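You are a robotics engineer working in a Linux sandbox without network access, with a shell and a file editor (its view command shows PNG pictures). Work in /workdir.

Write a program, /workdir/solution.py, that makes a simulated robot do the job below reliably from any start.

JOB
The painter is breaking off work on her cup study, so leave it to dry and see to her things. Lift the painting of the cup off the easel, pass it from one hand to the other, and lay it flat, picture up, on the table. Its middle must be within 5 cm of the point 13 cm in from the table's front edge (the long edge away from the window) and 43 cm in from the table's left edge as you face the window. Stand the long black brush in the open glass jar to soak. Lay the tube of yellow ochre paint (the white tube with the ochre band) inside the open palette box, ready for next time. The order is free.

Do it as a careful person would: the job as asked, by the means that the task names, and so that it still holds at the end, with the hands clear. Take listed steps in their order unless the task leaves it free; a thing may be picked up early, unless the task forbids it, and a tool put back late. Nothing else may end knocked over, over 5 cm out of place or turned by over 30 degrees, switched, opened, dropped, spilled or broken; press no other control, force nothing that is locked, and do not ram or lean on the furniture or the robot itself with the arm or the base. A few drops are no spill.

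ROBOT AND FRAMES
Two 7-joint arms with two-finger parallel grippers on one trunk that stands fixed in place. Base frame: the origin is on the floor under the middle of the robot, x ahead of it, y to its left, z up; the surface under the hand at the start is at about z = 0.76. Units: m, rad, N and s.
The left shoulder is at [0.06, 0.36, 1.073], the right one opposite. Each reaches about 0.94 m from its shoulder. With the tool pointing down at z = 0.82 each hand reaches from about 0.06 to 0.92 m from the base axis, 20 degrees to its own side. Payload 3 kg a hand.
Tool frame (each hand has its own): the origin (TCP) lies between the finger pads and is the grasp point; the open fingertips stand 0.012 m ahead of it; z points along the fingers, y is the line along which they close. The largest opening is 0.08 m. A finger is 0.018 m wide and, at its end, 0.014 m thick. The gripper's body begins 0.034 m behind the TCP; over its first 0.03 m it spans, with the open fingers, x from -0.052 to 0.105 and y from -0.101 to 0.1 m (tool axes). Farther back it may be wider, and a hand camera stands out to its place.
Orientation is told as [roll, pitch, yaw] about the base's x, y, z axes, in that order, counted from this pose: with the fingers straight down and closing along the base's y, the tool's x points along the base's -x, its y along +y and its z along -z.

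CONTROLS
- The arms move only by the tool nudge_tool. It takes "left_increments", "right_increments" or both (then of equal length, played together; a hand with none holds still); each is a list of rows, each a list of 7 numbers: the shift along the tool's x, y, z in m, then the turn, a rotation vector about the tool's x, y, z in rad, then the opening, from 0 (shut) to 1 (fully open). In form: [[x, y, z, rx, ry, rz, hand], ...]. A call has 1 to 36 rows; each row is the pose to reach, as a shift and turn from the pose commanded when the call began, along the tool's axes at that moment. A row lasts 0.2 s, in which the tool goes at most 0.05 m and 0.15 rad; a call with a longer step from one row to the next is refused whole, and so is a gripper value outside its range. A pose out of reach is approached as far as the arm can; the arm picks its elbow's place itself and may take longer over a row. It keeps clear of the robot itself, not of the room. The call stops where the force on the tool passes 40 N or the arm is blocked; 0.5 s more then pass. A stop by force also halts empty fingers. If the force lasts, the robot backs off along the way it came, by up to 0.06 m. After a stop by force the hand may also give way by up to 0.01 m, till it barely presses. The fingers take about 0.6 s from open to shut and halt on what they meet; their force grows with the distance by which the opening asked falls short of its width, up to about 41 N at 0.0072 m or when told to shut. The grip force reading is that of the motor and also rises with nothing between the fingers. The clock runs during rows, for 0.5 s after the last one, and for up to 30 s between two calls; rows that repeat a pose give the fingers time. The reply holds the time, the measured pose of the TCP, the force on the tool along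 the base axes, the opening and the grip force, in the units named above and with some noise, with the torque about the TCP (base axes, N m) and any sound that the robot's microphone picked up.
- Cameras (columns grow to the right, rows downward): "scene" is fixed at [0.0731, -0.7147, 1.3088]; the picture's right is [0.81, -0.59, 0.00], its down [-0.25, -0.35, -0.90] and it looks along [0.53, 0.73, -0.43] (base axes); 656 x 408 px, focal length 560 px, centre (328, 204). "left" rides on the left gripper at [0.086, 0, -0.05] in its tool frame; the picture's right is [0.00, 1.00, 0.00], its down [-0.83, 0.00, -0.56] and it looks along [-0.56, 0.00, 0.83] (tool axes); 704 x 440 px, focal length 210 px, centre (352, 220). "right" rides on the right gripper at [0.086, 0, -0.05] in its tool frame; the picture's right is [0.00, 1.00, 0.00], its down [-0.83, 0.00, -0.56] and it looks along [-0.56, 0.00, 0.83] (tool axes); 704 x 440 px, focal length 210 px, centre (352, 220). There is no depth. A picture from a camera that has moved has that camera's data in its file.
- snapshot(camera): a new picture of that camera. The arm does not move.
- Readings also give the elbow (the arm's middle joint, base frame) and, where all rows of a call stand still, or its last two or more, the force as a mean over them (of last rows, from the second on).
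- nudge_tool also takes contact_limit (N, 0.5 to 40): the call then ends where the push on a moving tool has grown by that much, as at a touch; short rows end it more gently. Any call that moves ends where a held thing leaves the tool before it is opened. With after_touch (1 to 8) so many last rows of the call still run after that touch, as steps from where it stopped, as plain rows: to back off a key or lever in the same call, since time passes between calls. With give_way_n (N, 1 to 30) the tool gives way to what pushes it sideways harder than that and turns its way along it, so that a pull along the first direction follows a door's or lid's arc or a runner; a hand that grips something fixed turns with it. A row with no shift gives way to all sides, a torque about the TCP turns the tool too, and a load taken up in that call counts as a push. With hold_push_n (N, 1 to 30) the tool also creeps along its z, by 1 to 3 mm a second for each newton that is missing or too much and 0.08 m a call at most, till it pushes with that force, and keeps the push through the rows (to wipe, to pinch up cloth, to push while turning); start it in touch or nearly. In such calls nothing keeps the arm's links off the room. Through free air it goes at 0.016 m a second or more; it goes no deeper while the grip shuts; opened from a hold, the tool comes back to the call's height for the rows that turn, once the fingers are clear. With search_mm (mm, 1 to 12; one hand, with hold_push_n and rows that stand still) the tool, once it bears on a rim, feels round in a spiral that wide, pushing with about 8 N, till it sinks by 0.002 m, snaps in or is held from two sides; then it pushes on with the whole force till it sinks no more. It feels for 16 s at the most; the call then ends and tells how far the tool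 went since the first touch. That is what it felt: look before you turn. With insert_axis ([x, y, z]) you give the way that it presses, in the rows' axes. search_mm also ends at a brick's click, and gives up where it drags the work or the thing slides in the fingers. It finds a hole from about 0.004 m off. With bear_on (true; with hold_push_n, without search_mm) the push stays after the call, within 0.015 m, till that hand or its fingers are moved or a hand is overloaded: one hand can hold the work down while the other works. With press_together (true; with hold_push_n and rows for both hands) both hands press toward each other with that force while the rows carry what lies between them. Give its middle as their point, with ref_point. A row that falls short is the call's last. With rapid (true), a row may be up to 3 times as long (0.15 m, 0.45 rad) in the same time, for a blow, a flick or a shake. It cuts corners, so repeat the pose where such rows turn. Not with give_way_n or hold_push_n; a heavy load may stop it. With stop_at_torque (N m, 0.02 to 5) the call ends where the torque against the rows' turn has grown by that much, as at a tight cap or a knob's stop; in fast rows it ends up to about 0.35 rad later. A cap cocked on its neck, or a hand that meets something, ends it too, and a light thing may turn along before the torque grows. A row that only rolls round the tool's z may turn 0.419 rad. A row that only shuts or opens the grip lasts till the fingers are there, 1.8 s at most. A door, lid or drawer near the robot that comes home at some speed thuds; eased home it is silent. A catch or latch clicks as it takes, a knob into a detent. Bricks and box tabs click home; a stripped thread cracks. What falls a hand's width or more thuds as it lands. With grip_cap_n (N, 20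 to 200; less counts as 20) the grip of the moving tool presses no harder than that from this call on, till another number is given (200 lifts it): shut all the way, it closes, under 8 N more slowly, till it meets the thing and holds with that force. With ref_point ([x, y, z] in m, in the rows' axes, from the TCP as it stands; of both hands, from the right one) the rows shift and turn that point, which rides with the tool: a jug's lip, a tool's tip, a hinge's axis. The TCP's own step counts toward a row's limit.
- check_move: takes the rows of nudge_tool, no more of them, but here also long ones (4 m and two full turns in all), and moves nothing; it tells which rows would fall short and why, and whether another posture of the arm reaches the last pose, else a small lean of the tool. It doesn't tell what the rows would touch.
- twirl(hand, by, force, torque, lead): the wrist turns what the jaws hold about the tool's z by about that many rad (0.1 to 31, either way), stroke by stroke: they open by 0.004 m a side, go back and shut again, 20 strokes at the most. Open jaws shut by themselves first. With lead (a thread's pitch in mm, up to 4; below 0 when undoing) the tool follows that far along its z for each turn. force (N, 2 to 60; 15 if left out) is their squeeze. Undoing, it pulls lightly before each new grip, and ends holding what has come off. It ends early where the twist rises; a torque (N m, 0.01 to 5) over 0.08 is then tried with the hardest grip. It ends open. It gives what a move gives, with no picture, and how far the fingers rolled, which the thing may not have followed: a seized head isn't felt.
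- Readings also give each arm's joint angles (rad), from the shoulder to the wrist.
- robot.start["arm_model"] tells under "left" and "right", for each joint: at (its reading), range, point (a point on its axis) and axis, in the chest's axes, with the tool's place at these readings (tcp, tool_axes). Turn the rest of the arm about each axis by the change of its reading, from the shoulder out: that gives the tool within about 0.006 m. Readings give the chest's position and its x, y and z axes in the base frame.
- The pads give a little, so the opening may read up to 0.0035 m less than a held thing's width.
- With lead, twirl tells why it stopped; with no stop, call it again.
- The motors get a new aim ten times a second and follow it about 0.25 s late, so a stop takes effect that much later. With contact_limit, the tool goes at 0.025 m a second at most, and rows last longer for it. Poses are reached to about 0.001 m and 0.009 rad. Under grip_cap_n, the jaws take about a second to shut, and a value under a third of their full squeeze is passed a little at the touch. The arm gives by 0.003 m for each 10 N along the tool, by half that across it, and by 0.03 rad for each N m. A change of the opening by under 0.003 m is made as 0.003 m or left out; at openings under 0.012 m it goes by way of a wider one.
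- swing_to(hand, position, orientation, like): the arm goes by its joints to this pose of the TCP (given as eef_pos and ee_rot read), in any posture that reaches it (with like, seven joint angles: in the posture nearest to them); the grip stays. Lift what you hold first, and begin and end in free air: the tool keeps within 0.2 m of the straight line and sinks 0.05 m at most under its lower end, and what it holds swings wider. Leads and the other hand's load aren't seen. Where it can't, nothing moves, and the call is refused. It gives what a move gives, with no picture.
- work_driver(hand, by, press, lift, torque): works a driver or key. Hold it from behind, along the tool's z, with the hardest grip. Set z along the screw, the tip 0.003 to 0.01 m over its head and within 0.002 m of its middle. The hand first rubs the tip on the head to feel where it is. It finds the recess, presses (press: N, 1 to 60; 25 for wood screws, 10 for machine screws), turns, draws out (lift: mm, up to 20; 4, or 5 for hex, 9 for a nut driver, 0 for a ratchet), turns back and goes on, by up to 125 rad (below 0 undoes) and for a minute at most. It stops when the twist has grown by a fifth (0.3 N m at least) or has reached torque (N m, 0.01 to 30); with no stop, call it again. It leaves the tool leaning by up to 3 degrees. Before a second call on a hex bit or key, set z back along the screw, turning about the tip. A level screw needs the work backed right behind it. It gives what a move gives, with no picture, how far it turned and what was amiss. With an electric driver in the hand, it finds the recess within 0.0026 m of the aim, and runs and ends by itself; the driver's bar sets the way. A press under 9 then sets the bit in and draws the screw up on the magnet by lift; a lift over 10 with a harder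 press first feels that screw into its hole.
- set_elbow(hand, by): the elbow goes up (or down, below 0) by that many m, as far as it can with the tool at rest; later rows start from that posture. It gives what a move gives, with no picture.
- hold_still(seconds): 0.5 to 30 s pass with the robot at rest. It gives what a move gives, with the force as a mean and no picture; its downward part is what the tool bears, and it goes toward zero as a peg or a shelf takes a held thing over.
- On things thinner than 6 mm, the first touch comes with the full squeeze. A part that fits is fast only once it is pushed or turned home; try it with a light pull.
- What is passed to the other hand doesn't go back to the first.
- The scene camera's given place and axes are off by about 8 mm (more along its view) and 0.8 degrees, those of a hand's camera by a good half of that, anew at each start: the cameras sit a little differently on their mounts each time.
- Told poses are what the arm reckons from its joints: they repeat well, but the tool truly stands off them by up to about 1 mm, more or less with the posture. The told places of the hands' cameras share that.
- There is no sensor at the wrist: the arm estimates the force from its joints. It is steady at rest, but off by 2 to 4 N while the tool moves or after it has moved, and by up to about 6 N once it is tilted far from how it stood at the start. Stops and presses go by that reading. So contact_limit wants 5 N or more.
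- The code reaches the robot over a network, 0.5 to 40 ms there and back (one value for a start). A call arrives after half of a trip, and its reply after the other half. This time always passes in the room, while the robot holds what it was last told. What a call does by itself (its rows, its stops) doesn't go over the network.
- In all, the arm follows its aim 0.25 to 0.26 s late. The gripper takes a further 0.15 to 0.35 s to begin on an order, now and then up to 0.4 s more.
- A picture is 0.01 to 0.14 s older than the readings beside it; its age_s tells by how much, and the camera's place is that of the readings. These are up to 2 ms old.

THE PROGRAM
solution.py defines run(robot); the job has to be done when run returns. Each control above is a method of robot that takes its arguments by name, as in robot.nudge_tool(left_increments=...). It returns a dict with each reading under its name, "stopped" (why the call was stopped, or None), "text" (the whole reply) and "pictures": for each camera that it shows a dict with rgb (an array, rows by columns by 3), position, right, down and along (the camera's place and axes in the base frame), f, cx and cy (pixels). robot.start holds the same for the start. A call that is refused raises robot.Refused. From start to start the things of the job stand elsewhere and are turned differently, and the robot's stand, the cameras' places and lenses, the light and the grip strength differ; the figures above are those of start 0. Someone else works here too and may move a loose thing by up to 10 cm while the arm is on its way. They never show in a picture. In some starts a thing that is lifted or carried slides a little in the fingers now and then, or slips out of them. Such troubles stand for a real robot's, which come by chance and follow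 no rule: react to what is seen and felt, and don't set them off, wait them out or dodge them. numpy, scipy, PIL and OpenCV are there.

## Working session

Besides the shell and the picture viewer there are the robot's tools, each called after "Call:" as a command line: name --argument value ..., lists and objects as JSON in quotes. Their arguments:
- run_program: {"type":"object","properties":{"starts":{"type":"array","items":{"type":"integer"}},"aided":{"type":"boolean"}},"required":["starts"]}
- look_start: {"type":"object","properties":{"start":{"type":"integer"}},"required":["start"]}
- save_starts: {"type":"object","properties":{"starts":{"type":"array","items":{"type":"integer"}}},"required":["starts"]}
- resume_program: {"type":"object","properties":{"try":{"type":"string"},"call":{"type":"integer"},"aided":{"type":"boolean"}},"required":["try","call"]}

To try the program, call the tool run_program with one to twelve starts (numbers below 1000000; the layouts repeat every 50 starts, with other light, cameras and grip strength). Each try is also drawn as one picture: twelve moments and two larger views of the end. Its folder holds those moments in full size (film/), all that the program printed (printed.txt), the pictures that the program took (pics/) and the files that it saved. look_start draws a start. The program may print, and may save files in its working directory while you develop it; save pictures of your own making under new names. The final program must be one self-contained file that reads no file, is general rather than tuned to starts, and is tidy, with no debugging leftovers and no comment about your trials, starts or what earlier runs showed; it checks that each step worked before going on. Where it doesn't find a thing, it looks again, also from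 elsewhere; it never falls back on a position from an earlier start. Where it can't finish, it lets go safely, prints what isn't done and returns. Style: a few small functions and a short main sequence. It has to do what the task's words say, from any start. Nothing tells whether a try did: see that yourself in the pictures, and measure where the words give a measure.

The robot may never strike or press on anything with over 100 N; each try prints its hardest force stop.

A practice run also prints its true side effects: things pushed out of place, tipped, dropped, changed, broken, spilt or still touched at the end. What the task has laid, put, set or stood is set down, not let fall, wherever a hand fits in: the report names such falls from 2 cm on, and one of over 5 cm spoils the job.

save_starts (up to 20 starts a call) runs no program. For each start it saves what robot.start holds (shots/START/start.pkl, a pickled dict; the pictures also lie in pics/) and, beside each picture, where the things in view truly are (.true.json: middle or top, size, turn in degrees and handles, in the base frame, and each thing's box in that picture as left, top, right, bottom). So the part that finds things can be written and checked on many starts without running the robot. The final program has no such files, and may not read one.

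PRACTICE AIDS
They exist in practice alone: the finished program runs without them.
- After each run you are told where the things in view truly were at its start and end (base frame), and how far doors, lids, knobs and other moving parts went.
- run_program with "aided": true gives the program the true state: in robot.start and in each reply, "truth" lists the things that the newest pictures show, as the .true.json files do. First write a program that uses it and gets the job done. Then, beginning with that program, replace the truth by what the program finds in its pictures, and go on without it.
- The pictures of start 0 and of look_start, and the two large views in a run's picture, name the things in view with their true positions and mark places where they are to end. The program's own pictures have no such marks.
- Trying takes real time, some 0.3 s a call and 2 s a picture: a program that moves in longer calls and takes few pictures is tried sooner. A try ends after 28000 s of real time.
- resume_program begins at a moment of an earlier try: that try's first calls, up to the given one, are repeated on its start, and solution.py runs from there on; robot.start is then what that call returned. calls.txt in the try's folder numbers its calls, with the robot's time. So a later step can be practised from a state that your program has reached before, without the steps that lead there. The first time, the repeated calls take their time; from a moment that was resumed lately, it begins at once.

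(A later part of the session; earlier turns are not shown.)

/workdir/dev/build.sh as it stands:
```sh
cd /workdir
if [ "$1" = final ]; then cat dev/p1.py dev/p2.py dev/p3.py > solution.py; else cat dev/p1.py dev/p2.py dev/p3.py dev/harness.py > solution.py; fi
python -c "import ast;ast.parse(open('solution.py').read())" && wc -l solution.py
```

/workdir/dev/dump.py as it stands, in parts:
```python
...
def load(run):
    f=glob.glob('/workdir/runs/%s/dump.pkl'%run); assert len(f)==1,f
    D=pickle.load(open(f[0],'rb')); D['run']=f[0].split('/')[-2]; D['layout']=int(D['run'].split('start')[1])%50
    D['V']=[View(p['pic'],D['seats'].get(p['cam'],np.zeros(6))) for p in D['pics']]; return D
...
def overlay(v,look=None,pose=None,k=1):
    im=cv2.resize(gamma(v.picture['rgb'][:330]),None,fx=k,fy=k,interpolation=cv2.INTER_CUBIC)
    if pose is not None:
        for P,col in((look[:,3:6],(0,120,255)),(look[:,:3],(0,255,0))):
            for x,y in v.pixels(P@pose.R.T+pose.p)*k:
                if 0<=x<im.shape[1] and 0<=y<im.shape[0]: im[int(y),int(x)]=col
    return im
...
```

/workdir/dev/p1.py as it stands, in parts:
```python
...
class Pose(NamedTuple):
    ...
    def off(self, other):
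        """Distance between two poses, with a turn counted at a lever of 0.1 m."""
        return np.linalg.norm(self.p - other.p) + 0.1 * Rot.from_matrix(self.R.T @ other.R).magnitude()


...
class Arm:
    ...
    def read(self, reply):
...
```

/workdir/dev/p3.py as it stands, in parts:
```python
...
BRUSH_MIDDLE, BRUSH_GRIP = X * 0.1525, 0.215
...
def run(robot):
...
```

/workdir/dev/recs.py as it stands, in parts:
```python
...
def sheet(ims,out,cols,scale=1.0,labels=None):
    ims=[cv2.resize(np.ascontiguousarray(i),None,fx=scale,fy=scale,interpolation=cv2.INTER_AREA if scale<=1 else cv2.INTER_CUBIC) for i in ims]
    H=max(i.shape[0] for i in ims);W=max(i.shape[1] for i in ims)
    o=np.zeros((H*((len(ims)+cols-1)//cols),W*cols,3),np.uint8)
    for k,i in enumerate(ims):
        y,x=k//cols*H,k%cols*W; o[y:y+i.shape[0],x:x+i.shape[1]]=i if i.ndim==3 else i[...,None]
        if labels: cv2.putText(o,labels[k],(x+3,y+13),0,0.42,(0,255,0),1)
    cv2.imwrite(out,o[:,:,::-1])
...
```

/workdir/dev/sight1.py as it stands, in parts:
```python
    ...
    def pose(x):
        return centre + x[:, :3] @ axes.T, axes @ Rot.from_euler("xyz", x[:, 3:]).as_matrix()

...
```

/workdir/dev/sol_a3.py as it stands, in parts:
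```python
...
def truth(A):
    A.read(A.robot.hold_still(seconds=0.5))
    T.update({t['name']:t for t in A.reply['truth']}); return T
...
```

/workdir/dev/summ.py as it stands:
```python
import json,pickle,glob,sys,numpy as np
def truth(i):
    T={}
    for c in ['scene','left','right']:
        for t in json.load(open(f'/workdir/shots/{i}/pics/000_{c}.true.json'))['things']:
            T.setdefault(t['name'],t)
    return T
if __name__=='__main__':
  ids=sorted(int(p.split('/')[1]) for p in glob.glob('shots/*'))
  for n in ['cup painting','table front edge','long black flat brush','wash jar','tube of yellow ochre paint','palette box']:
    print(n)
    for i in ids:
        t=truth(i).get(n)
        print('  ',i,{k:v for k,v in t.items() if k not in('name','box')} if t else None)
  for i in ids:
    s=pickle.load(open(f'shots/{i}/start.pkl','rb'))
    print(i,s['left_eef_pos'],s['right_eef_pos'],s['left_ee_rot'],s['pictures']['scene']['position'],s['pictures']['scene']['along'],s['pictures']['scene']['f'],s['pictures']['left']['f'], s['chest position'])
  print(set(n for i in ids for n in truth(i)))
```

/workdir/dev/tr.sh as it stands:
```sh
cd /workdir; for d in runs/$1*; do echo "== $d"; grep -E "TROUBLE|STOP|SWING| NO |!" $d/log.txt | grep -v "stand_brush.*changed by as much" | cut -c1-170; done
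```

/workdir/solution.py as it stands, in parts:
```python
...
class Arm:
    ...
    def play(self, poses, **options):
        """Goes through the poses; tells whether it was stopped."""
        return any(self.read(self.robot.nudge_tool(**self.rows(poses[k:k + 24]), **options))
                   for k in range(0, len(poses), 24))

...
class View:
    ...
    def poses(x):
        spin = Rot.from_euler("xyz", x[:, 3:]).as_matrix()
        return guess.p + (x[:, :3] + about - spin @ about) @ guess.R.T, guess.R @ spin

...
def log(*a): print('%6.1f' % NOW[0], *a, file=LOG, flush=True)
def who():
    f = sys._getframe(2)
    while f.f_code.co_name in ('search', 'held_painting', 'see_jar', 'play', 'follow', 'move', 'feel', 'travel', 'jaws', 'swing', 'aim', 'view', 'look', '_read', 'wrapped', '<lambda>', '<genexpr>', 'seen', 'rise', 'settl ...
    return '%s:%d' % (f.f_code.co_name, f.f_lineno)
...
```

Call:
run_program --starts '[2414,2466,2517,2568,2620,2671,2722,2773,2824,2875]'

```text
start 2414: the program ran to its end; ended at 316 s after 224 calls; force stops 0; side effects: none; picture: runs/027_start2414/film.png
truly, at the start (base frame, m): cup painting middle [0.768, 0.122, 0.86], turned -74.0 degrees; table front edge top [0.38, -0.15, 0.76], turned -90.0 degrees; long black flat brush middle [0.389, -0.115, 0.764], turned 72.0 degrees; wash jar top [0.63, 0.33, 0.764], turned -90.0 degrees; tube of yellow ochre paint middle [0.85, -0.277, 0.767], turned -90.0 degrees; palette top [0.645, -0.213, 0.764], turned -91.0 degrees; brush wash jar middle [0.63, 0.33, 0.806], turned -90.0 degrees; eraser middle [0.535, 0.3, 0.766], turned -80.0 degrees; black paint rag middle [0.642, 0.107, 0.766], its own corners [[0.547, 0.234, 0.761], [0.58, -0.001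, 0.762], [0.745, -0.005, 0.761], [0.705, 0.195, 0.77]], 71% lying open; table easel middle [0.774, 0.125, 0.842], turned -74.0 degrees; palette box middle [0.645, -0.213, 0.777], turned -91.0 degrees; blob of yellow ochre paint middle [0.706, -0.275, 0.773], slid to -0.0 (shut 0.0, open 0.002); blob of crimson paint middle [0.717, -0.184, 0.772], slid to -0.0 (shut 0.0, open 0.002); blob of white paint middle [0.735, -0.192, 0.775], slid to -0.0 (shut 0.0, open 0.002); blob of orange paint middle [0.726, -0.157, 0.776], slid to -0.0 (shut 0.0, open 0.002); remote number seven key middle [0.57, -0.008, 0.78], slid to -0.0 (shut 0.0, open 0.001)
truly, at the end (base frame, m): cup painting middle [0.385, 0.247, 0.762], turned -90.0 degrees; table front edge top [0.38, -0.15, 0.76], turned -90.0 degrees; long black flat brush middle [0.656, 0.294, 0.897], turned 129.0 degrees; wash jar top [0.63, 0.33, 0.764], turned -90.0 degrees; tube of yellow ochre paint middle [0.611, -0.237, 0.777], turned -90.0 degrees; palette top [0.645, -0.213, 0.764], turned -91.0 degrees; varnish spray button middle [0.535, 0.635, 0.917], slid to -0.0 (shut 0.0, open 0.003); can of picture varnish middle [0.535, 0.635, 0.834], turned -90.0 degrees; eraser middle [0.535, 0.3, 0.766], turned -80.0 degrees; brush wash jar middle [0.63, 0.33, 0.806], turned -90.0 degrees; work lamp head middle [0.746, -0.603, 1.246], turned to -35.0 degrees (shut -35.0, open 0.0); blank canvas panel middle [0.675, 0.49, 0.762], turned -88.0 degrees
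truly, parts that move: blob of yellow ochre paint slides from 0 (shut) to 2 (open) mm: -0 at the start, -0 to -0 on the way, -0 at the end; blob of crimson paint slides from 0 (shut) to 2 (open) mm: -0 at the start, -0 to -0 on the way, -0 at the end; blob of white paint slides from 0 (shut) to 2 (open) mm: -0 at the start, -0 to -0 on the way, -0 at the end; blob of orange paint slides from 0 (shut) to 2 (open) mm: -0 at the start, -0 to -0 on the way, -0 at the end; remote number seven key slides from 0 (shut) to 1 (open) mm: -0 at the start, -0 to -0 on the way, -0 at the end; blob of yellow paint slides from 0 (shut) to 2 (open) mm: -0 at the start, -0 to -0 on the way, -0 at the end; blob of violet paint slides from 0 (shut) to 2 (open) mm: -0 at the start, -0 to -0 on the way, -0 at the end; blob of brown paint slides from 0 (shut) to 2 (open) mm: -0 at the start, -0 to -0 on the way, -0 at the end

start 2466: the program ran to its end; ended at 322 s after 224 calls; force stops 0; side effects: none; picture: runs/027_start2466/film.png
truly, at the start (base frame, m): cup painting middle [0.818, 0.123, 0.86], turned -74.0 degrees; table front edge top [0.43, -0.15, 0.76], turned -90.0 degrees; long black flat brush middle [0.446, -0.234, 0.764], turned -106.0 degrees; wash jar top [0.731, 0.318, 0.764], turned 5.0 degrees; tube of yellow ochre paint middle [0.9, -0.277, 0.767], turned -90.0 degrees; palette top [0.659, -0.27, 0.764], turned 90.0 degrees; blob of orange paint middle [0.578, -0.327, 0.776], slid to -0.0 (shut 0.0, open 0.002); blob of white paint middle [0.569, -0.293, 0.775], slid to -0.0 (shut 0.0, open 0.002); blob of violet paint middle [0.568, -0.37, 0.774], slid to -0.0 (shut 0.0, open 0.002); blob of crimson paint middle [0.587, -0.3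, 0.772], slid to -0.0 (shut 0.0, open 0.002); blob of blue paint middle [0.598, -0.406, 0.774], slid to -0.0 (shut 0.0, open 0.002); blob of brown paint middle [0.647, -0.406, 0.773], slid to -0.0 (shut 0.0, open 0.002); blob of yellow ochre paint middle [0.596, -0.209, 0.773], slid to -0.0 (shut 0.0, open 0.002); palette box middle [0.659, -0.27, 0.777], turned 90.0 degrees; black paint rag middle [0.692, 0.107, 0.766], its own corners [[0.597, 0.234, 0.761], [0.63, -0.001, 0.762], [0.795, -0.005, 0.761], [0.755, 0.196, 0.77]], 71% lying open; table easel middle [0.824, 0.125, 0.842], turned -74.0 degrees
truly, at the end (base frame, m): cup painting middle [0.431, 0.249, 0.762], turned -90.0 degrees; table front edge top [0.43, -0.15, 0.76], turned -90.0 degrees; long black flat brush middle [0.757, 0.283, 0.897], turned 126.0 degrees; wash jar top [0.731, 0.318, 0.764], turned 5.0 degrees; tube of yellow ochre paint middle [0.695, -0.238, 0.777], turned -123.0 degrees; palette top [0.659, -0.27, 0.764], turned 90.0 degrees; varnish spray button middle [0.585, 0.635, 0.917], slid to -0.0 (shut 0.0, open 0.003); can of picture varnish middle [0.585, 0.635, 0.834], turned -90.0 degrees; eraser middle [0.585, 0.3, 0.766], turned -80.0 degrees; blob of blue paint middle [0.598, -0.406, 0.774], slid to -0.0 (shut 0.0, open 0.002); blob of violet paint middle [0.568, -0.37, 0.774], slid to -0.0 (shut 0.0, open 0.002)
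truly, parts that move: blob of orange paint slides from 0 (shut) to 2 (open) mm: -0 at the start, -0 to -0 on the way, -0 at the end; blob of white paint slides from 0 (shut) to 2 (open) mm: -0 at the start, -0 to -0 on the way, -0 at the end; blob of violet paint slides from 0 (shut) to 2 (open) mm: -0 at the start, -0 to -0 on the way, -0 at the end; blob of crimson paint slides from 0 (shut) to 2 (open) mm: -0 at the start, -0 to -0 on the way, -0 at the end; blob of blue paint slides from 0 (shut) to 2 (open) mm: -0 at the start, -0 to -0 on the way, -0 at the end; blob of brown paint slides from 0 (shut) to 2 (open) mm: -0 at the start, -0 to -0 on the way, -0 at the end; blob of yellow ochre paint slides from 0 (shut) to 2 (open) mm: -0 at the start, -0 to -0 on the way, -0 at the end; varnish spray button slides from 0 (shut) to 3 (open) mm: -0 at the start, -0 to -0 on the way, -0 at the end

start 2517: the program ran to its end; ended at 324 s after 223 calls; force stops 0; side effects: none; picture: runs/027_start2517/film.png
truly, at the start (base frame, m): cup painting middle [0.818, 0.172, 0.86], turned -74.0 degrees; table front edge top [0.43, -0.1, 0.76], turned -90.0 degrees; long black flat brush middle [0.359, -0.06, 0.764], turned 84.0 degrees; wash jar top [0.768, 0.364, 0.764], turned 88.0 degrees; tube of yellow ochre paint middle [0.9, -0.227, 0.767], turned -90.0 degrees; palette top [0.679, -0.22, 0.764], turned 91.0 degrees; blob of yellow ochre paint middle [0.615, -0.16, 0.773], slid to -0.0 (shut 0.0, open 0.002); blob of white paint middle [0.59, -0.245, 0.775], slid to -0.0 (shut 0.0, open 0.002); blob of yellow paint middle [0.607, -0.1, 0.773], slid to -0.0 (shut 0.0, open 0.002); blob of crimson paint middle [0.607, -0.251, 0.772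], slid to -0.0 (shut 0.0, open 0.002); blob of orange paint middle [0.599, -0.279, 0.776], slid to -0.0 (shut 0.0, open 0.002); eraser middle [0.585, 0.35, 0.766], turned -80.0 degrees; blob of violet paint middle [0.589, -0.322, 0.774], slid to -0.0 (shut 0.0, open 0.002); palette box middle [0.679, -0.22, 0.777], turned 91.0 degrees; brush wash jar middle [0.768, 0.364, 0.806], turned 88.0 degrees; blob of blue paint middle [0.62, -0.357, 0.774], slid to -0.0 (shut 0.0, open 0.002)
truly, at the end (base frame, m): cup painting middle [0.43, 0.302, 0.762], turned -90.0 degrees; table front edge top [0.43, -0.1, 0.76], turned -90.0 degrees; long black flat brush middle [0.794, 0.328, 0.897], turned 127.0 degrees; wash jar top [0.768, 0.364, 0.764], turned 88.0 degrees; tube of yellow ochre paint middle [0.706, -0.186, 0.777], turned -35.0 degrees; palette top [0.679, -0.22, 0.764], turned 91.0 degrees; eraser middle [0.585, 0.35, 0.766], turned -80.0 degrees; can of picture varnish middle [0.585, 0.685, 0.834], turned -90.0 degrees
truly, parts that move: blob of yellow ochre paint slides from 0 (shut) to 2 (open) mm: -0 at the start, -0 to -0 on the way, -0 at the end; blob of white paint slides from 0 (shut) to 2 (open) mm: -0 at the start, -0 to -0 on the way, -0 at the end; blob of yellow paint slides from 0 (shut) to 2 (open) mm: -0 at the start, -0 to -0 on the way, -0 at the end; blob of crimson paint slides from 0 (shut) to 2 (open) mm: -0 at the start, -0 to -0 on the way, -0 at the end; blob of orange paint slides from 0 (shut) to 2 (open) mm: -0 at the start, -0 to -0 on the way, -0 at the end; blob of violet paint slides from 0 (shut) to 2 (open) mm: -0 at the start, -0 to -0 on the way, -0 at the end; blob of blue paint slides from 0 (shut) to 2 (open) mm: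 -0 at the start, -0 to -0 on the way, -0 at the end; varnish spray button slides from 0 (shut) to 3 (open) mm: -0 at the start, -0 to -0 on the way, -0 at the end

start 2568: the program ran to its end; ended at 326 s after 224 calls; force stops 0; side effects: none; picture: runs/027_start2568/film.png
truly, at the start (base frame, m): cup painting middle [0.818, 0.072, 0.86], turned -74.0 degrees; table front edge top [0.43, -0.2, 0.76], turned -90.0 degrees; long black flat brush middle [0.423, -0.178, 0.764], turned -59.0 degrees; wash jar top [0.729, 0.273, 0.764], turned 98.0 degrees; tube of yellow ochre paint middle [0.9, -0.327, 0.767], turned -90.0 degrees; palette top [0.674, -0.304, 0.764], turned -86.0 degrees; eraser middle [0.585, 0.25, 0.766], turned -80.0 degrees; brush wash jar middle [0.729, 0.273, 0.806], turned 98.0 degrees; black paint rag middle [0.692, 0.057, 0.766], its own corners [[0.597, 0.184, 0.761], [0.63, -0.051, 0.762], [0.795, -0.055, 0.761], [0.755, 0.145, 0.77]], 71% lying open; palette box middle [0.674, -0.304, 0.777], turned -86.0 degrees; blob of yellow ochre paint middle [0.741, -0.361, 0.773], slid to -0.0 (shut 0.0, open 0.002); table easel middle [0.824, 0.075, 0.842], turned -74.0 degrees; blob of yellow paint middle [0.752, -0.421, 0.773], slid to -0.0 (shut 0.0, open 0.002); blob of crimson paint middle [0.744, -0.27, 0.772], slid to -0.0 (shut 0.0, open 0.002); blob of white paint middle [0.762, -0.276, 0.775], slid to -0.0 (shut 0.0, open 0.002); blob of orange paint middle [0.751, -0.242, 0.776], slid to -0.0 (shut 0.0, open 0.002)
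truly, at the end (base frame, m): cup painting middle [0.435, 0.198, 0.762], turned -90.0 degrees; table front edge top [0.43, -0.2, 0.76], turned -90.0 degrees; wash jar top [0.729, 0.273, 0.764], turned 98.0 degrees; tube of yellow ochre paint middle [0.657, -0.343, 0.777], turned -39.0 degrees; palette top [0.674, -0.304, 0.764], turned -86.0 degrees; can of picture varnish middle [0.585, 0.585, 0.834], turned -90.0 degrees; eraser middle [0.585, 0.25, 0.766], turned -80.0 degrees
truly, parts that move: blob of yellow ochre paint slides from 0 (shut) to 2 (open) mm: -0 at the start, -0 to -0 on the way, -0 at the end; blob of yellow paint slides from 0 (shut) to 2 (open) mm: -0 at the start, -0 to -0 on the way, -0 at the end; blob of crimson paint slides from 0 (shut) to 2 (open) mm: -0 at the start, -0 to -0 on the way, -0 at the end; blob of white paint slides from 0 (shut) to 2 (open) mm: -0 at the start, -0 to -0 on the way, -0 at the end; blob of orange paint slides from 0 (shut) to 2 (open) mm: -0 at the start, -0 to -0 on the way, -0 at the end; blob of brown paint slides from 0 (shut) to 2 (open) mm: -0 at the start, -0 to -0 on the way, -0 at the end; blob of violet paint slides from 0 (shut) to 2 (open) mm: -0 at the start, -0 to -0 on the way, -0 at the end; varnish spray button slides from 0 (shut) to 3 (open) mm: -0 at the start, -0 to -0 on the way, -0 at the end

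start 2620: the program ran to its end; ended at 322 s after 226 calls; force stops 0; side effects: none; picture: runs/027_start2620/film.png
truly, at the start (base frame, m): cup painting middle [0.818, 0.123, 0.86], turned -74.0 degrees; table front edge top [0.43, -0.15, 0.76], turned -90.0 degrees; long black flat brush middle [0.416, -0.206, 0.764], turned 118.0 degrees; wash jar top [0.68, 0.33, 0.764], turned -90.0 degrees; tube of yellow ochre paint middle [0.9, -0.277, 0.767], turned -90.0 degrees; palette top [0.692, -0.241, 0.764], turned 97.0 degrees; blob of orange paint middle [0.619, -0.308, 0.776], slid to -0.0 (shut 0.0, open 0.002); blob of violet paint middle [0.614, -0.352, 0.774], slid to -0.0 (shut 0.0, open 0.002); blob of white paint middle [0.606, -0.275, 0.775], slid to -0.0 (shut 0.0, open 0.002); varnish spray button middle [0.585, 0.635, 0.917], slid to -0.0 (shut 0.0, open 0.003); blob of crimson paint middle [0.624, -0.28, 0.772], slid to -0.0 (shut 0.0, open 0.002); blob of blue paint middle [0.648, -0.384, 0.774], slid to -0.0 (shut 0.0, open 0.002); blob of brown paint middle [0.697, -0.377, 0.773], slid to -0.0 (shut 0.0, open 0.002); blob of yellow ochre paint middle [0.622, -0.188, 0.773], slid to -0.0 (shut 0.0, open 0.002); palette box middle [0.692, -0.241, 0.777], turned 97.0 degrees; can of picture varnish middle [0.585, 0.635, 0.834], turned -90.0 degrees
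truly, at the end (base frame, m): cup painting middle [0.431, 0.248, 0.762], turned -90.0 degrees; table front edge top [0.43, -0.15, 0.76], turned -90.0 degrees; long black flat brush middle [0.706, 0.295, 0.897], turned 129.0 degrees; wash jar top [0.68, 0.33, 0.764], turned -90.0 degrees; tube of yellow ochre paint middle [0.735, -0.2, 0.777], turned -126.0 degrees; palette top [0.692, -0.241, 0.764], turned 97.0 degrees; varnish spray button middle [0.585, 0.635, 0.917], slid to -0.0 (shut 0.0, open 0.003); can of picture varnish middle [0.585, 0.635, 0.834], turned -90.0 degrees; eraser middle [0.585, 0.3, 0.766], turned -80.0 degrees; brush wash jar middle [0.68, 0.33, 0.806], turned -90.0 degrees
truly, parts that move: blob of orange paint slides from 0 (shut) to 2 (open) mm: -0 at the start, -0 to -0 on the way, -0 at the end; blob of violet paint slides from 0 (shut) to 2 (open) mm: -0 at the start, -0 to -0 on the way, -0 at the end; blob of white paint slides from 0 (shut) to 2 (open) mm: -0 at the start, -0 to -0 on the way, -0 at the end; varnish spray button slides from 0 (shut) to 3 (open) mm: -0 at the start, -0 to -0 on the way, -0 at the end; blob of crimson paint slides from 0 (shut) to 2 (open) mm: -0 at the start, -0 to -0 on the way, -0 at the end; blob of blue paint slides from 0 (shut) to 2 (open) mm: -0 at the start, -0 to -0 on the way, -0 at the end; blob of brown paint slides from 0 (shut) to 2 (open) mm: -0 at the start, -0 to -0 on the way, -0 at the end; blob of yellow ochre paint slides from 0 (shut) to 2 (open) mm: -0 at the start, -0 to -0 on the way, -0 at the end

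start 2671: the program ran to its end; ended at 313 s after 224 calls; force stops 0; side effects: none; picture: runs/027_start2671/film.png
truly, at the start (base frame, m): cup painting middle [0.768, 0.122, 0.86], turned -74.0 degrees; table front edge top [0.38, -0.15, 0.76], turned -90.0 degrees; long black flat brush middle [0.343, -0.337, 0.764], turned -109.0 degrees; wash jar top [0.63, 0.33, 0.764], turned -90.0 degrees; tube of yellow ochre paint middle [0.85, -0.277, 0.767], turned -90.0 degrees; palette top [0.608, -0.208, 0.764], turned -6.0 degrees; brush wash jar middle [0.63, 0.33, 0.806], turned -90.0 degrees; eraser middle [0.535, 0.3, 0.766], turned -80.0 degrees; table easel middle [0.774, 0.125, 0.842], turned -74.0 degrees; black paint rag middle [0.642, 0.107, 0.766], its own corners [[0.547, 0.234, 0.761], [0.58, -0.001, 0.762], [0.745, -0.005, 0.761], [0.705, 0.195, 0.77]], 71% lying open; palette box middle [0.608, -0.208, 0.778], turned -6.0 degrees; remote number one key middle [0.6, -0.008, 0.78], slid to -0.0 (shut 0.0, open 0.001); remote number four key middle [0.585, -0.008, 0.78], slid to -0.0 (shut 0.0, open 0.001); remote number seven key middle [0.57, -0.008, 0.78], slid to -0.0 (shut 0.0, open 0.001); remote volume down key middle [0.635, -0.01, 0.78], slid to -0.0 (shut 0.0, open 0.001); red round brush middle [0.673, -0.454, 0.763], turned -2.0 degrees
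truly, at the end (base frame, m): cup painting middle [0.381, 0.251, 0.762], turned -89.0 degrees; table front edge top [0.38, -0.15, 0.76], turned -90.0 degrees; long black flat brush middle [0.658, 0.296, 0.897], turned 130.0 degrees; wash jar top [0.63, 0.33, 0.764], turned -90.0 degrees; tube of yellow ochre paint middle [0.63, -0.244, 0.777], turned -90.0 degrees; palette top [0.608, -0.208, 0.764], turned -6.0 degrees; eraser middle [0.535, 0.3, 0.766], turned -80.0 degrees; brush wash jar middle [0.63, 0.33, 0.806], turned -90.0 degrees; work lamp head middle [0.746, -0.603, 1.246], turned to -35.0 degrees (shut -35.0, open 0.0); blank canvas panel middle [0.675, 0.49, 0.762], turned -88.0 degrees; tube box lid middle [0.634, -0.8, 0.805], turned to -0.0 degrees (shut 0.0, open 105.0)
truly, parts that move: remote number one key slides from 0 (shut) to 1 (open) mm: -0 at the start, -0 to -0 on the way, -0 at the end; remote number four key slides from 0 (shut) to 1 (open) mm: -0 at the start, -0 to -0 on the way, -0 at the end; remote number seven key slides from 0 (shut) to 1 (open) mm: -0 at the start, -0 to -0 on the way, -0 at the end; remote volume down key slides from 0 (shut) to 1 (open) mm: -0 at the start, -0 to -0 on the way, -0 at the end; blob of yellow ochre paint slides from 0 (shut) to 2 (open) mm: -0 at the start, -0 to -0 on the way, -0 at the end; blob of crimson paint slides from 0 (shut) to 2 (open) mm: -0 at the start, -0 to -0 on the way, -0 at the end; blob of brown paint slides from 0 (shut) to 2 (open) mm: -0 at the start, -0 to -0 on the way, -0 at the end; blob of orange paint slides from 0 (shut) to 2 (open) mm: -0 at the start, -0 to -0 on the way, -0 at the end

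start 2722: the program ran to its end; ended at 361 s after 258 calls; force stops 0; side effects: none; picture: runs/027_start2722/film.png
truly, at the start (base frame, m): cup painting middle [0.718, 0.072, 0.86], turned -74.0 degrees; table front edge top [0.33, -0.2, 0.76], turned -90.0 degrees; long black flat brush middle [0.243, -0.331, 0.764], turned 92.0 degrees; wash jar top [0.58, 0.28, 0.764], turned -90.0 degrees; tube of yellow ochre paint middle [0.8, -0.327, 0.767], turned -90.0 degrees; palette top [0.528, -0.324, 0.764], turned -89.0 degrees; blob of crimson paint middle [0.599, -0.293, 0.772], slid to -0.0 (shut 0.0, open 0.002); blob of white paint middle [0.617, -0.299, 0.775], slid to -0.0 (shut 0.0, open 0.002); blob of orange paint middle [0.608, -0.265, 0.776], slid to -0.0 (shut 0.0, open 0.002); palette box middle [0.528, -0.324, 0.777], turned -89.0 degrees; blob of yellow ochre paint middle [0.592, -0.384, 0.773], slid to -0.0 (shut 0.0, open 0.002); blob of violet paint middle [0.617, -0.222, 0.774], slid to -0.0 (shut 0.0, open 0.002); blob of brown paint middle [0.537, -0.188, 0.773], slid to -0.0 (shut 0.0, open 0.002); blob of blue paint middle [0.587, -0.187, 0.774], slid to -0.0 (shut 0.0, open 0.002); blob of yellow paint middle [0.601, -0.444, 0.773], slid to -0.0 (shut 0.0, open 0.002); red round brush middle [0.623, -0.504, 0.763], turned -2.0 degrees
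truly, at the end (base frame, m): cup painting middle [0.332, 0.2, 0.762], turned -89.0 degrees; table front edge top [0.33, -0.2, 0.76], turned -90.0 degrees; long black flat brush middle [0.598, 0.24, 0.898], turned 114.0 degrees; wash jar top [0.58, 0.28, 0.764], turned -90.0 degrees; tube of yellow ochre paint middle [0.495, -0.347, 0.777], turned -91.0 degrees; palette top [0.528, -0.324, 0.764], turned -89.0 degrees; can of picture varnish middle [0.485, 0.585, 0.834], turned -90.0 degrees; work lamp head middle [0.696, -0.653, 1.246], turned to -35.0 degrees (shut -35.0, open 0.0); brush wash jar middle [0.58, 0.28, 0.806], turned -90.0 degrees; eraser middle [0.485, 0.25, 0.766], turned -80.0 degrees; blank canvas panel middle [0.625, 0.44, 0.762], turned -88.0 degrees; cap of the yellow ochre paint tube middle [0.494, -0.398, 0.783], turned -91.0 degrees; belly of the yellow ochre paint tube middle [0.495, -0.351, 0.782], turned to 0.0 degrees (shut 0.0, open 4.0); steel oil dipper middle [0.635, -0.625, 0.773], turned -90.0 degrees; blob of yellow paint middle [0.601, -0.444, 0.773], slid to -0.0 (shut 0.0, open 0.002); wide green brush middle [0.611, -0.544, 0.767], turned -3.0 degrees
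truly, parts that move: blob of crimson paint slides from 0 (shut) to 2 (open) mm: -0 at the start, -0 to -0 on the way, -0 at the end; blob of white paint slides from 0 (shut) to 2 (open) mm: -0 at the start, -0 to -0 on the way, -0 at the end; blob of orange paint slides from 0 (shut) to 2 (open) mm: -0 at the start, -0 to -0 on the way, -0 at the end; blob of yellow ochre paint slides from 0 (shut) to 2 (open) mm: -0 at the start, -0 to -0 on the way, -0 at the end; blob of violet paint slides from 0 (shut) to 2 (open) mm: -0 at the start, -0 to -0 on the way, -0 at the end; blob of brown paint slides from 0 (shut) to 2 (open) mm: -0 at the start, -0 to -0 on the way, -0 at the end; blob of blue paint slides from 0 (shut) to 2 (open) mm: -0 at the start, -0 to -0 on the way, -0 at the end; blob of yellow paint slides from 0 (shut) to 2 (open) mm: -0 at the start, -0 to -0 on the way, -0 at the end

start 2773: the program ran to its end; ended at 310 s after 225 calls; force stops 0; side effects: none; picture: runs/027_start2773/film.png
truly, at the start (base frame, m): cup painting middle [0.768, 0.122, 0.86], turned -74.0 degrees; table front edge top [0.38, -0.15, 0.76], turned -90.0 degrees; long black flat brush middle [0.326, -0.159, 0.764], turned 119.0 degrees; wash jar top [0.53, 0.45, 0.764], turned 24.0 degrees; tube of yellow ochre paint middle [0.85, -0.277, 0.767], turned -90.0 degrees; palette top [0.645, -0.213, 0.764], turned -91.0 degrees; eraser middle [0.535, 0.3, 0.766], turned -80.0 degrees; brush wash jar middle [0.53, 0.45, 0.806], turned 24.0 degrees; remote number nine key middle [0.57, -0.034, 0.78], slid to -0.0 (shut 0.0, open 0.001); remote number six key middle [0.585, -0.034, 0.78], slid to -0.0 (shut 0.0, open 0.001); remote number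 zero key middle [0.555, -0.021, 0.78], slid to -0.0 (shut 0.0, open 0.001); remote number eight key middle [0.57, -0.021, 0.78], slid to -0.0 (shut 0.0, open 0.001); remote number three key middle [0.6, -0.034, 0.78], slid to -0.0 (shut 0.0, open 0.001); remote number five key middle [0.585, -0.021, 0.78], slid to -0.0 (shut 0.0, open 0.001); remote number two key middle [0.6, -0.021, 0.78], slid to -0.0 (shut 0.0, open 0.001); remote number seven key middle [0.57, -0.008, 0.78], slid to -0.0 (shut 0.0, open 0.001)
truly, at the end (base frame, m): cup painting middle [0.384, 0.25, 0.762], turned -90.0 degrees; table front edge top [0.38, -0.15, 0.76], turned -90.0 degrees; long black flat brush middle [0.562, 0.42, 0.897], turned 137.0 degrees; wash jar top [0.53, 0.45, 0.764], turned 24.0 degrees; tube of yellow ochre paint middle [0.612, -0.238, 0.777], turned -90.0 degrees; palette top [0.645, -0.213, 0.764], turned -91.0 degrees; brush wash jar middle [0.53, 0.45, 0.806], turned 24.0 degrees; can of picture varnish middle [0.535, 0.635, 0.834], turned -90.0 degrees; eraser middle [0.535, 0.3, 0.766], turned -80.0 degrees; work lamp head middle [0.746, -0.603, 1.246], turned to -35.0 degrees (shut -35.0, open 0.0); blank canvas panel middle [0.675, 0.49, 0.762], turned -88.0 degrees
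truly, parts that move: remote number nine key slides from 0 (shut) to 1 (open) mm: -0 at the start, -0 to -0 on the way, -0 at the end; remote number six key slides from 0 (shut) to 1 (open) mm: -0 at the start, -0 to -0 on the way, -0 at the end; remote number zero key slides from 0 (shut) to 1 (open) mm: -0 at the start, -0 to -0 on the way, -0 at the end; remote number eight key slides from 0 (shut) to 1 (open) mm: -0 at the start, -0 to -0 on the way, -0 at the end; remote number three key slides from 0 (shut) to 1 (open) mm: -0 at the start, -0 to -0 on the way, -0 at the end; remote number five key slides from 0 (shut) to 1 (open) mm: -0 at the start, -0 to -0 on the way, -0 at the end; remote number two key slides from 0 (shut) to 1 (open) mm: -0 at the start, -0 to -0 on the way, -0 at the end; remote number seven key slides from 0 (shut) to 1 (open) mm: -0 at the start, -0 to -0 on the way, -0 at the end

start 2824: the program ran to its end; ended at 318 s after 226 calls; force stops 1, the hardest at 40 N; side effects: none; picture: runs/027_start2824/film.png
truly, at the start (base frame, m): cup painting middle [0.818, 0.123, 0.86], turned -74.0 degrees; table front edge top [0.43, -0.15, 0.76], turned -90.0 degrees; long black flat brush middle [0.424, -0.344, 0.764], turned -132.0 degrees; wash jar top [0.581, 0.394, 0.764], turned 122.0 degrees; tube of yellow ochre paint middle [0.9, -0.277, 0.767], turned -90.0 degrees; palette top [0.695, -0.213, 0.764], turned -91.0 degrees; varnish spray button middle [0.585, 0.635, 0.917], slid to -0.0 (shut 0.0, open 0.003); can of picture varnish middle [0.585, 0.635, 0.834], turned -90.0 degrees; palette box middle [0.695, -0.213, 0.777], turned -91.0 degrees; blob of yellow ochre paint middle [0.756, -0.275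, 0.773], slid to -0.0 (shut 0.0, open 0.002); blob of brown paint middle [0.709, -0.077, 0.773], slid to -0.0 (shut 0.0, open 0.002); blob of yellow paint middle [0.763, -0.335, 0.773], slid to -0.0 (shut 0.0, open 0.002); blob of crimson paint middle [0.767, -0.184, 0.772], slid to -0.0 (shut 0.0, open 0.002); blob of white paint middle [0.785, -0.191, 0.775], slid to -0.0 (shut 0.0, open 0.002); blob of orange paint middle [0.776, -0.157, 0.776], slid to -0.0 (shut 0.0, open 0.002); television remote middle [0.669, -0.021, 0.77], turned -90.0 degrees
truly, at the end (base frame, m): cup painting middle [0.432, 0.255, 0.762], turned -90.0 degrees; table front edge top [0.43, -0.15, 0.76], turned -90.0 degrees; long black flat brush middle [0.616, 0.367, 0.897], turned 138.0 degrees; wash jar top [0.581, 0.394, 0.764], turned 122.0 degrees; tube of yellow ochre paint middle [0.664, -0.239, 0.777], turned -132.0 degrees; palette top [0.695, -0.213, 0.764], turned -91.0 degrees; brush wash jar middle [0.581, 0.394, 0.806], turned 122.0 degrees; can of picture varnish middle [0.585, 0.635, 0.834], turned -90.0 degrees; eraser middle [0.585, 0.3, 0.766], turned -80.0 degrees
truly, parts that move: varnish spray button slides from 0 (shut) to 3 (open) mm: -0 at the start, -0 to -0 on the way, -0 at the end; blob of yellow ochre paint slides from 0 (shut) to 2 (open) mm: -0 at the start, -0 to -0 on the way, -0 at the end; blob of brown paint slides from 0 (shut) to 2 (open) mm: -0 at the start, -0 to -0 on the way, -0 at the end; blob of yellow paint slides from 0 (shut) to 2 (open) mm: -0 at the start, -0 to -0 on the way, -0 at the end; blob of crimson paint slides from 0 (shut) to 2 (open) mm: -0 at the start, -0 to -0 on the way, -0 at the end; blob of white paint slides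 from 0 (shut) to 2 (open) mm: -0 at the start, -0 to -0 on the way, -0 at the end; blob of orange paint slides from 0 (shut) to 2 (open) mm: -0 at the start, -0 to -0 on the way, -0 at the end; blob of blue paint slides from 0 (shut) to 2 (open) mm: -0 at the start, -0 to -0 on the way, -0 at the end

start 2875: the program ran to its end; ended at 316 s after 227 calls; force stops 0; side effects: none; picture: runs/027_start2875/film.png
truly, at the start (base frame, m): cup painting middle [0.768, 0.122, 0.86], turned -74.0 degrees; table front edge top [0.38, -0.15, 0.76], turned -90.0 degrees; long black flat brush middle [0.352, -0.063, 0.764], turned 128.0 degrees; wash jar top [0.61, 0.281, 0.764], turned -177.0 degrees; tube of yellow ochre paint middle [0.85, -0.277, 0.767], turned -90.0 degrees; palette top [0.645, -0.213, 0.764], turned -91.0 degrees; brush wash jar middle [0.61, 0.281, 0.806], turned -177.0 degrees; eraser middle [0.535, 0.3, 0.766], turned -80.0 degrees; black paint rag middle [0.642, 0.107, 0.766], its own corners [[0.547, 0.234, 0.761], [0.58, -0.001, 0.762], [0.745, -0.005, 0.761], [0.705, 0.195, 0.77]], 71% lying open; remote number seven key middle [0.57, -0.008, 0.78], slid to -0.0 (shut 0.0, open 0.001); remote number four key middle [0.585, -0.008, 0.78], slid to -0.0 (shut 0.0, open 0.001); remote number one key middle [0.6, -0.008, 0.78], slid to -0.0 (shut 0.0, open 0.001); table easel middle [0.774, 0.125, 0.842], turned -74.0 degrees; remote number zero key middle [0.555, -0.021, 0.78], slid to -0.0 (shut 0.0, open 0.001); remote number eight key middle [0.57, -0.021, 0.78], slid to -0.0 (shut 0.0, open 0.001); remote number five key middle [0.585, -0.021, 0.78], slid to -0.0 (shut 0.0, open 0.001)
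truly, at the end (base frame, m): cup painting middle [0.381, 0.248, 0.762], turned -90.0 degrees; table front edge top [0.38, -0.15, 0.76], turned -90.0 degrees; long black flat brush middle [0.637, 0.247, 0.898], turned 128.0 degrees; wash jar top [0.61, 0.281, 0.764], turned -177.0 degrees; tube of yellow ochre paint middle [0.612, -0.237, 0.777], turned -90.0 degrees; palette top [0.645, -0.213, 0.764], turned -91.0 degrees; brush wash jar middle [0.61, 0.281, 0.806], turned -177.0 degrees; work lamp head middle [0.746, -0.603, 1.246], turned to -35.0 degrees (shut -35.0, open 0.0); blank canvas panel middle [0.675, 0.49, 0.762], turned -88.0 degrees; tube box lid middle [0.634, -0.8, 0.805], turned to -0.0 degrees (shut 0.0, open 105.0)
truly, parts that move: remote number seven key slides from 0 (shut) to 1 (open) mm: -0 at the start, -0 to -0 on the way, -0 at the end; remote number four key slides from 0 (shut) to 1 (open) mm: -0 at the start, -0 to -0 on the way, -0 at the end; remote number one key slides from 0 (shut) to 1 (open) mm: -0 at the start, -0 to -0 on the way, -0 at the end; remote number zero key slides from 0 (shut) to 1 (open) mm: -0 at the start, -0 to -0 on the way, -0 at the end; remote number eight key slides from 0 (shut) to 1 (open) mm: -0 at the start, -0 to -0 on the way, -0 at the end; remote number five key slides from 0 (shut) to 1 (open) mm: -0 at the start, -0 to -0 on the way, -0 at the end; remote number nine key slides from 0 (shut) to 1 (open) mm: -0 at the start, -0 to -0 on the way, -0 at the end; remote number six key slides from 0 (shut) to 1 (open) mm: -0 at the start, -0 to -0 on the way, -0 at the end
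```

```bash
cd /workdir; sh dev/tr.sh 027; cat runs/027*/printed.txt; grep STANDING runs/027*/log.txt | cut -c1-150
```

```text
== runs/027_start2414
== runs/027_start2466
== runs/027_start2517
== runs/027_start2568
 307.8   STOP right stow_tube:772 stopped in row 9 (right hand): the force on the tool changed by as muc [ 0.656 -0.343  0.787] o 0.0285
== runs/027_start2620
 305.3   STOP right stow_tube:772 stopped in row 9 (right hand): the force on the tool changed by as muc [ 0.711 -0.232  0.792] o 0.0234
== runs/027_start2671
== runs/027_start2722
 344.8   STOP right stow_tube:772 stopped in row 10 (right hand): the force on the tool changed by as mu [ 0.495 -0.372  0.789] o 0.0258
== runs/027_start2773
== runs/027_start2824
 209.9   STOP left grasp:215 stopped in row 1 (left hand): the force on the tool passed its limit a [ 0.464 -0.299  0.773] o 0.0232
== runs/027_start2875
runs/027_start2414/log.txt: 252.4 find STANDING_BRUSH stand_brush:687 [29] 0.92 ok [0.607 0.358 0.762] [  0.  -59.6 -52.9] off 0.022
runs/027_start2466/log.txt: 254.2 find STANDING_BRUSH stand_brush:687 [29] 0.71 ok [0.715 0.336 0.763] [  0.  -61.8 -53.7] off 0.006
runs/027_start2517/log.txt: 257.8 find STANDING_BRUSH stand_brush:687 [29] 0.66 ok [0.752 0.383 0.766] [  0.  -60.3 -49.6] off 0.010
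runs/027_start2568/log.txt: 256.6 find STANDING_BRUSH stand_brush:687 [29] 0.64 ok [0.714 0.291 0.764] [  0.  -62.8 -57.4] off 0.005
runs/027_start2620/log.txt: 255.6 find STANDING_BRUSH stand_brush:687 [29] 0.94 ok [0.662 0.355 0.767] [  0.  -60.7 -52.8] off 0.014
runs/027_start2671/log.txt: 252.3 find STANDING_BRUSH stand_brush:687 [29] 0.94 ok [0.613 0.356 0.759] [  0.  -61.5 -53. ] off 0.014
runs/027_start2722/log.txt: 299.1 find STANDING_BRUSH stand_brush:687 [34] 0.73 ok [0.567 0.305 0.765] [ -0.  -60.2 -58.6] off 0.012
runs/027_start2773/log.txt: 249.6 find STANDING_BRUSH stand_brush:687 [29] 0.99 ok [0.505 0.47  0.758] [ -0.  -60.4 -39.1] off 0.017
runs/027_start2824/log.txt: 253.1 find STANDING_BRUSH stand_brush:687 [29] 0.97 ok [0.559 0.422 0.76 ] [ -0.  -60.7 -46.2] off 0.018
runs/027_start2875/log.txt: 255.4 find STANDING_BRUSH stand_brush:687 [30] 0.58 ok [0.598 0.302 0.759] [  0.  -63.  -58.2] off 0.009
```

View /workdir/runs/027_start2568/film.png

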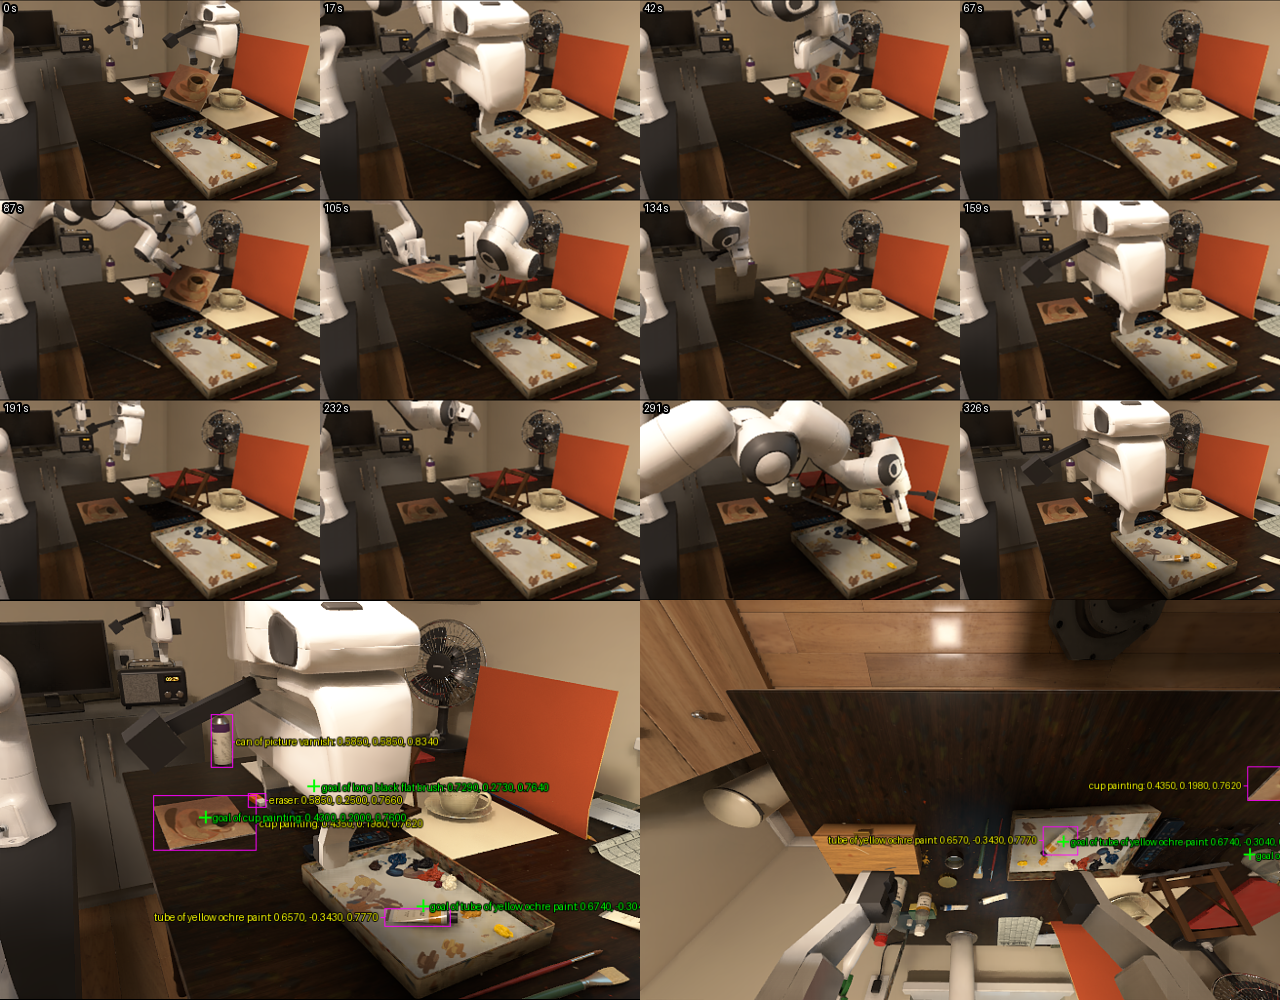

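```bash
cd /workdir; cat > /tmp/u2.py <<'E'
exec(open('/workdir/dev/dump.py').read().split("if __name__")[0])
D=load('027_start2568'); n=len(D['V'])
ims=[overlay(D['V'][k]) for k in (29,30)]
sheet(ims,'/workdir/view/a.png',2,1.0,['29','30'])
E
python /tmp/u2.py; grep -B6 -A6 "STOP left grasp" runs/027_start2824/log.txt | cut -c1-200; grep -n "" runs/027_start2824/calls.txt | sed -n 140,150p | cut -c1-200
```

```text
 165.3 == soak_brush
 174.0 find JAR soak_brush:694 [18, 19] 0.62 ok [0.582 0.394 0.837] [0. 0. 0.] off 0.041
 183.6 find BOX find_box:563 [20, 21] 0.71 ok [ 0.696 -0.213  0.77 ] [  0.    0.  -90.7] off 0.261
 190.8 find LYING_BRUSH find_brush:597 [22, 23] 0.90 ok [ 0.322 -0.459  0.765] [ 0.   0.  48.3] off 0.302
 205.1 find LYING_BRUSH pick_brush:626 [24] 0.68 ok [ 0.322 -0.46   0.765] [ 0.   0.  48.6] off 0.002
 208.8   feel l pick_brush:629 False [ 0.464 -0.299  0.773] o 0.0347 q [ 0.82  1.17  0.34  1.03 -0.37  0.99 -1.13]
 209.9   STOP left grasp:215 stopped in row 1 (left hand): the force on the tool passed its limit a [ 0.464 -0.299  0.773] o 0.0232
 211.0   grasp l pick_brush:630 None [ 0.464 -0.298  0.774] o 0.0053 q [ 0.82  1.17  0.35  1.03 -0.37  1.   -1.13]
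 229.8 find JAR stand_brush:663 [25] 0.55 ok [0.583 0.396 0.837] [0. 0. 0.] off 0.002
 234.5 find JAR stand_brush:667 [26] 0.53 ok [0.583 0.396 0.837] [0. 0. 0.] off 0.000
 234.5 find UPRIGHT_BRUSH stand_brush:668 [26] 0.96 ok [0.588 0.39  0.928] [  0.  -78.4 -46.5] off 0.006
 237.6 find JAR stand_brush:667 [27] 0.56 ok [0.583 0.396 0.837] [0. 0. 0.] off 0.000
 237.6 find UPRIGHT_BRUSH stand_brush:668 [27] 0.96 ok [0.58  0.398 0.892] [ -1.3 -78.1 -44.6] off 0.004
140:140 188.2 s hold_still
141:141 188.2 s snapshot
142:142 188.3 s check_move
143:143 189.8 s nudge_tool
144:144 190.8 s hold_still
145:145 190.8 s snapshot
146:146 196.5 s swing_to
147:147 197.8 s check_move
148:148 197.8 s check_move
149:149 202.4 s nudge_tool
150:150 204.1 s nudge_tool
```

View /workdir/view/a.png

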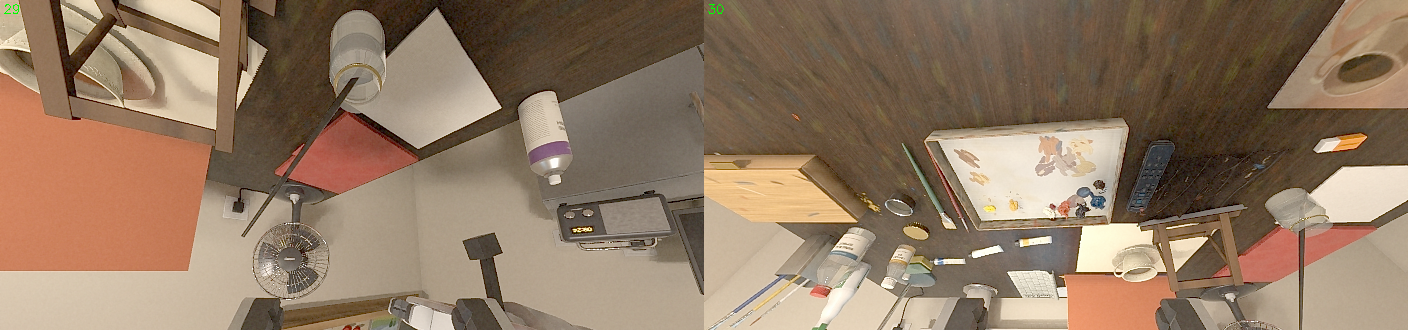

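```bash
cd /workdir; cat > /tmp/u5.py <<'E'
exec(open('/workdir/dev/dump.py').read().split("if __name__")[0])
rows=[]
for f in sorted(glob.glob('/workdir/runs/'+sys.argv[1]+'/dump.pkl')):
    D=pickle.load(open(f,'rb')); run=f.split('/')[-2]; L=int(run.split('start')[1])%50; T=truth(L); o={}
    first=lambda n:next((Pose(*g['found']) for g in D['finds'] if g['name']==n and g['score']>g['enough']),None)
    for n,k,off in(('LYING_BRUSH','long black flat brush',BRUSH_MIDDLE),('TUBE','tube of yellow ochre paint',0*X),('PAINTING','cup painting',0*X),('JAR','wash jar',0*X),('BOX','palette',0*X)):
        p=first(n)
        if p is not None and k in T: o[n]=np.linalg.norm(((p@Pose(off)).p-np.array(T[k].get('centre',T[k].get('top'))))[:2])
    slide=[Pose(*g['found']).off(Pose(*g['guess'])) for g in D['finds'] if g['name']=='PAINTING' and g['who'].startswith(('pass','lay'))]
    bs=[Pose(*g['found']).off(Pose(*g['guess'])) for g in D['finds'] if g['name']=='UPRIGHT_BRUSH']
    big={k:round(v,3) for k,v in o.items() if v>.006}
    if big or max(slide+[0])>.012 or max(bs+[0])>.012: print(run,big,np.round(slide,3),np.round(bs,3))
E
python /tmp/u5.py '02*'
```

```text
020_start703 {'BOX': np.float64(0.007)} [0.005 0.004 0.002] [0.003 0.006]
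020_start929 {} [0.003 0.003 0.003] [0.013 0.002]
022_start1056 {'JAR': np.float64(0.027)} [0.004 0.003 0.005] [0.004 0.005]
022_start1219 {} [0.003 0.002 0.003] [0.012 0.002]
022_start1277 {} [0.004 0.005 0.015] [0.01  0.006]
022_start1390 {'BOX': np.float64(0.008)} [0.005 0.003 0.003] []
023_start1577 {} [0.025 0.003 0.004] [0.007 0.009]
023_start1640 {'BOX': np.float64(0.008)} [0.004 0.002 0.001] [0.003 0.002]
023_start1746 {} [0.008 0.002 0.001] [0.014 0.002]
026_start2403 {'BOX': np.float64(0.006)} [0.001 0.003 0.004] [0.005 0.004]
027_start2773 {} [0.002 0.001 0.003] [0.028 0.005]
027_start2875 {} [0.003 0.002 0.004] [0.015 0.018 0.012]
```

```bash
cd /workdir; cat > dev/fault.py <<'E'

# ======== dev fault injection
FAULTS = %s
_follow0 = Arm.follow; COUNT = {}
def follow(self, poses, within=0.012):
    f = who().split(':')[0]
    if self.holding:
        COUNT[f] = COUNT.get(f, 0) + 1
        rnd = np.random.default_rng(int(abs(SEATS['left'][0]) * 1e9))
        if f in FAULTS and COUNT[f] == rnd.choice(FAULTS[f]):
            k = max(1, int(len(poses) * rnd.uniform(0.1, 1)))
            self.play(poses[:k]); log('FAULT', f, COUNT[f], self.pose.p)
            self.robot.nudge_tool(**{self.name + '_increments': [[0] * 6 + [min((self.opening + 0.015) / 0.08, 1)]] * 4})
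            self.play([self.pose] * 4)
            log('no slip noticed')
    return _follow0(self, poses, within)
Arm.follow = follow
E
cat > dev/buildf.sh <<'E'
cd /workdir; sh dev/build.sh; python - "$1" <<'P'
import sys
open('/workdir/solution.py','a').write(open('/workdir/dev/fault.py').read().replace('%s',sys.argv[1]))
P
E
sh dev/buildf.sh "{'stand_brush':[1,2,2,3],'stow_tube':[1]}"; cp solution.py /tmp/sol_fault.py
```

```text
880 solution.py
```

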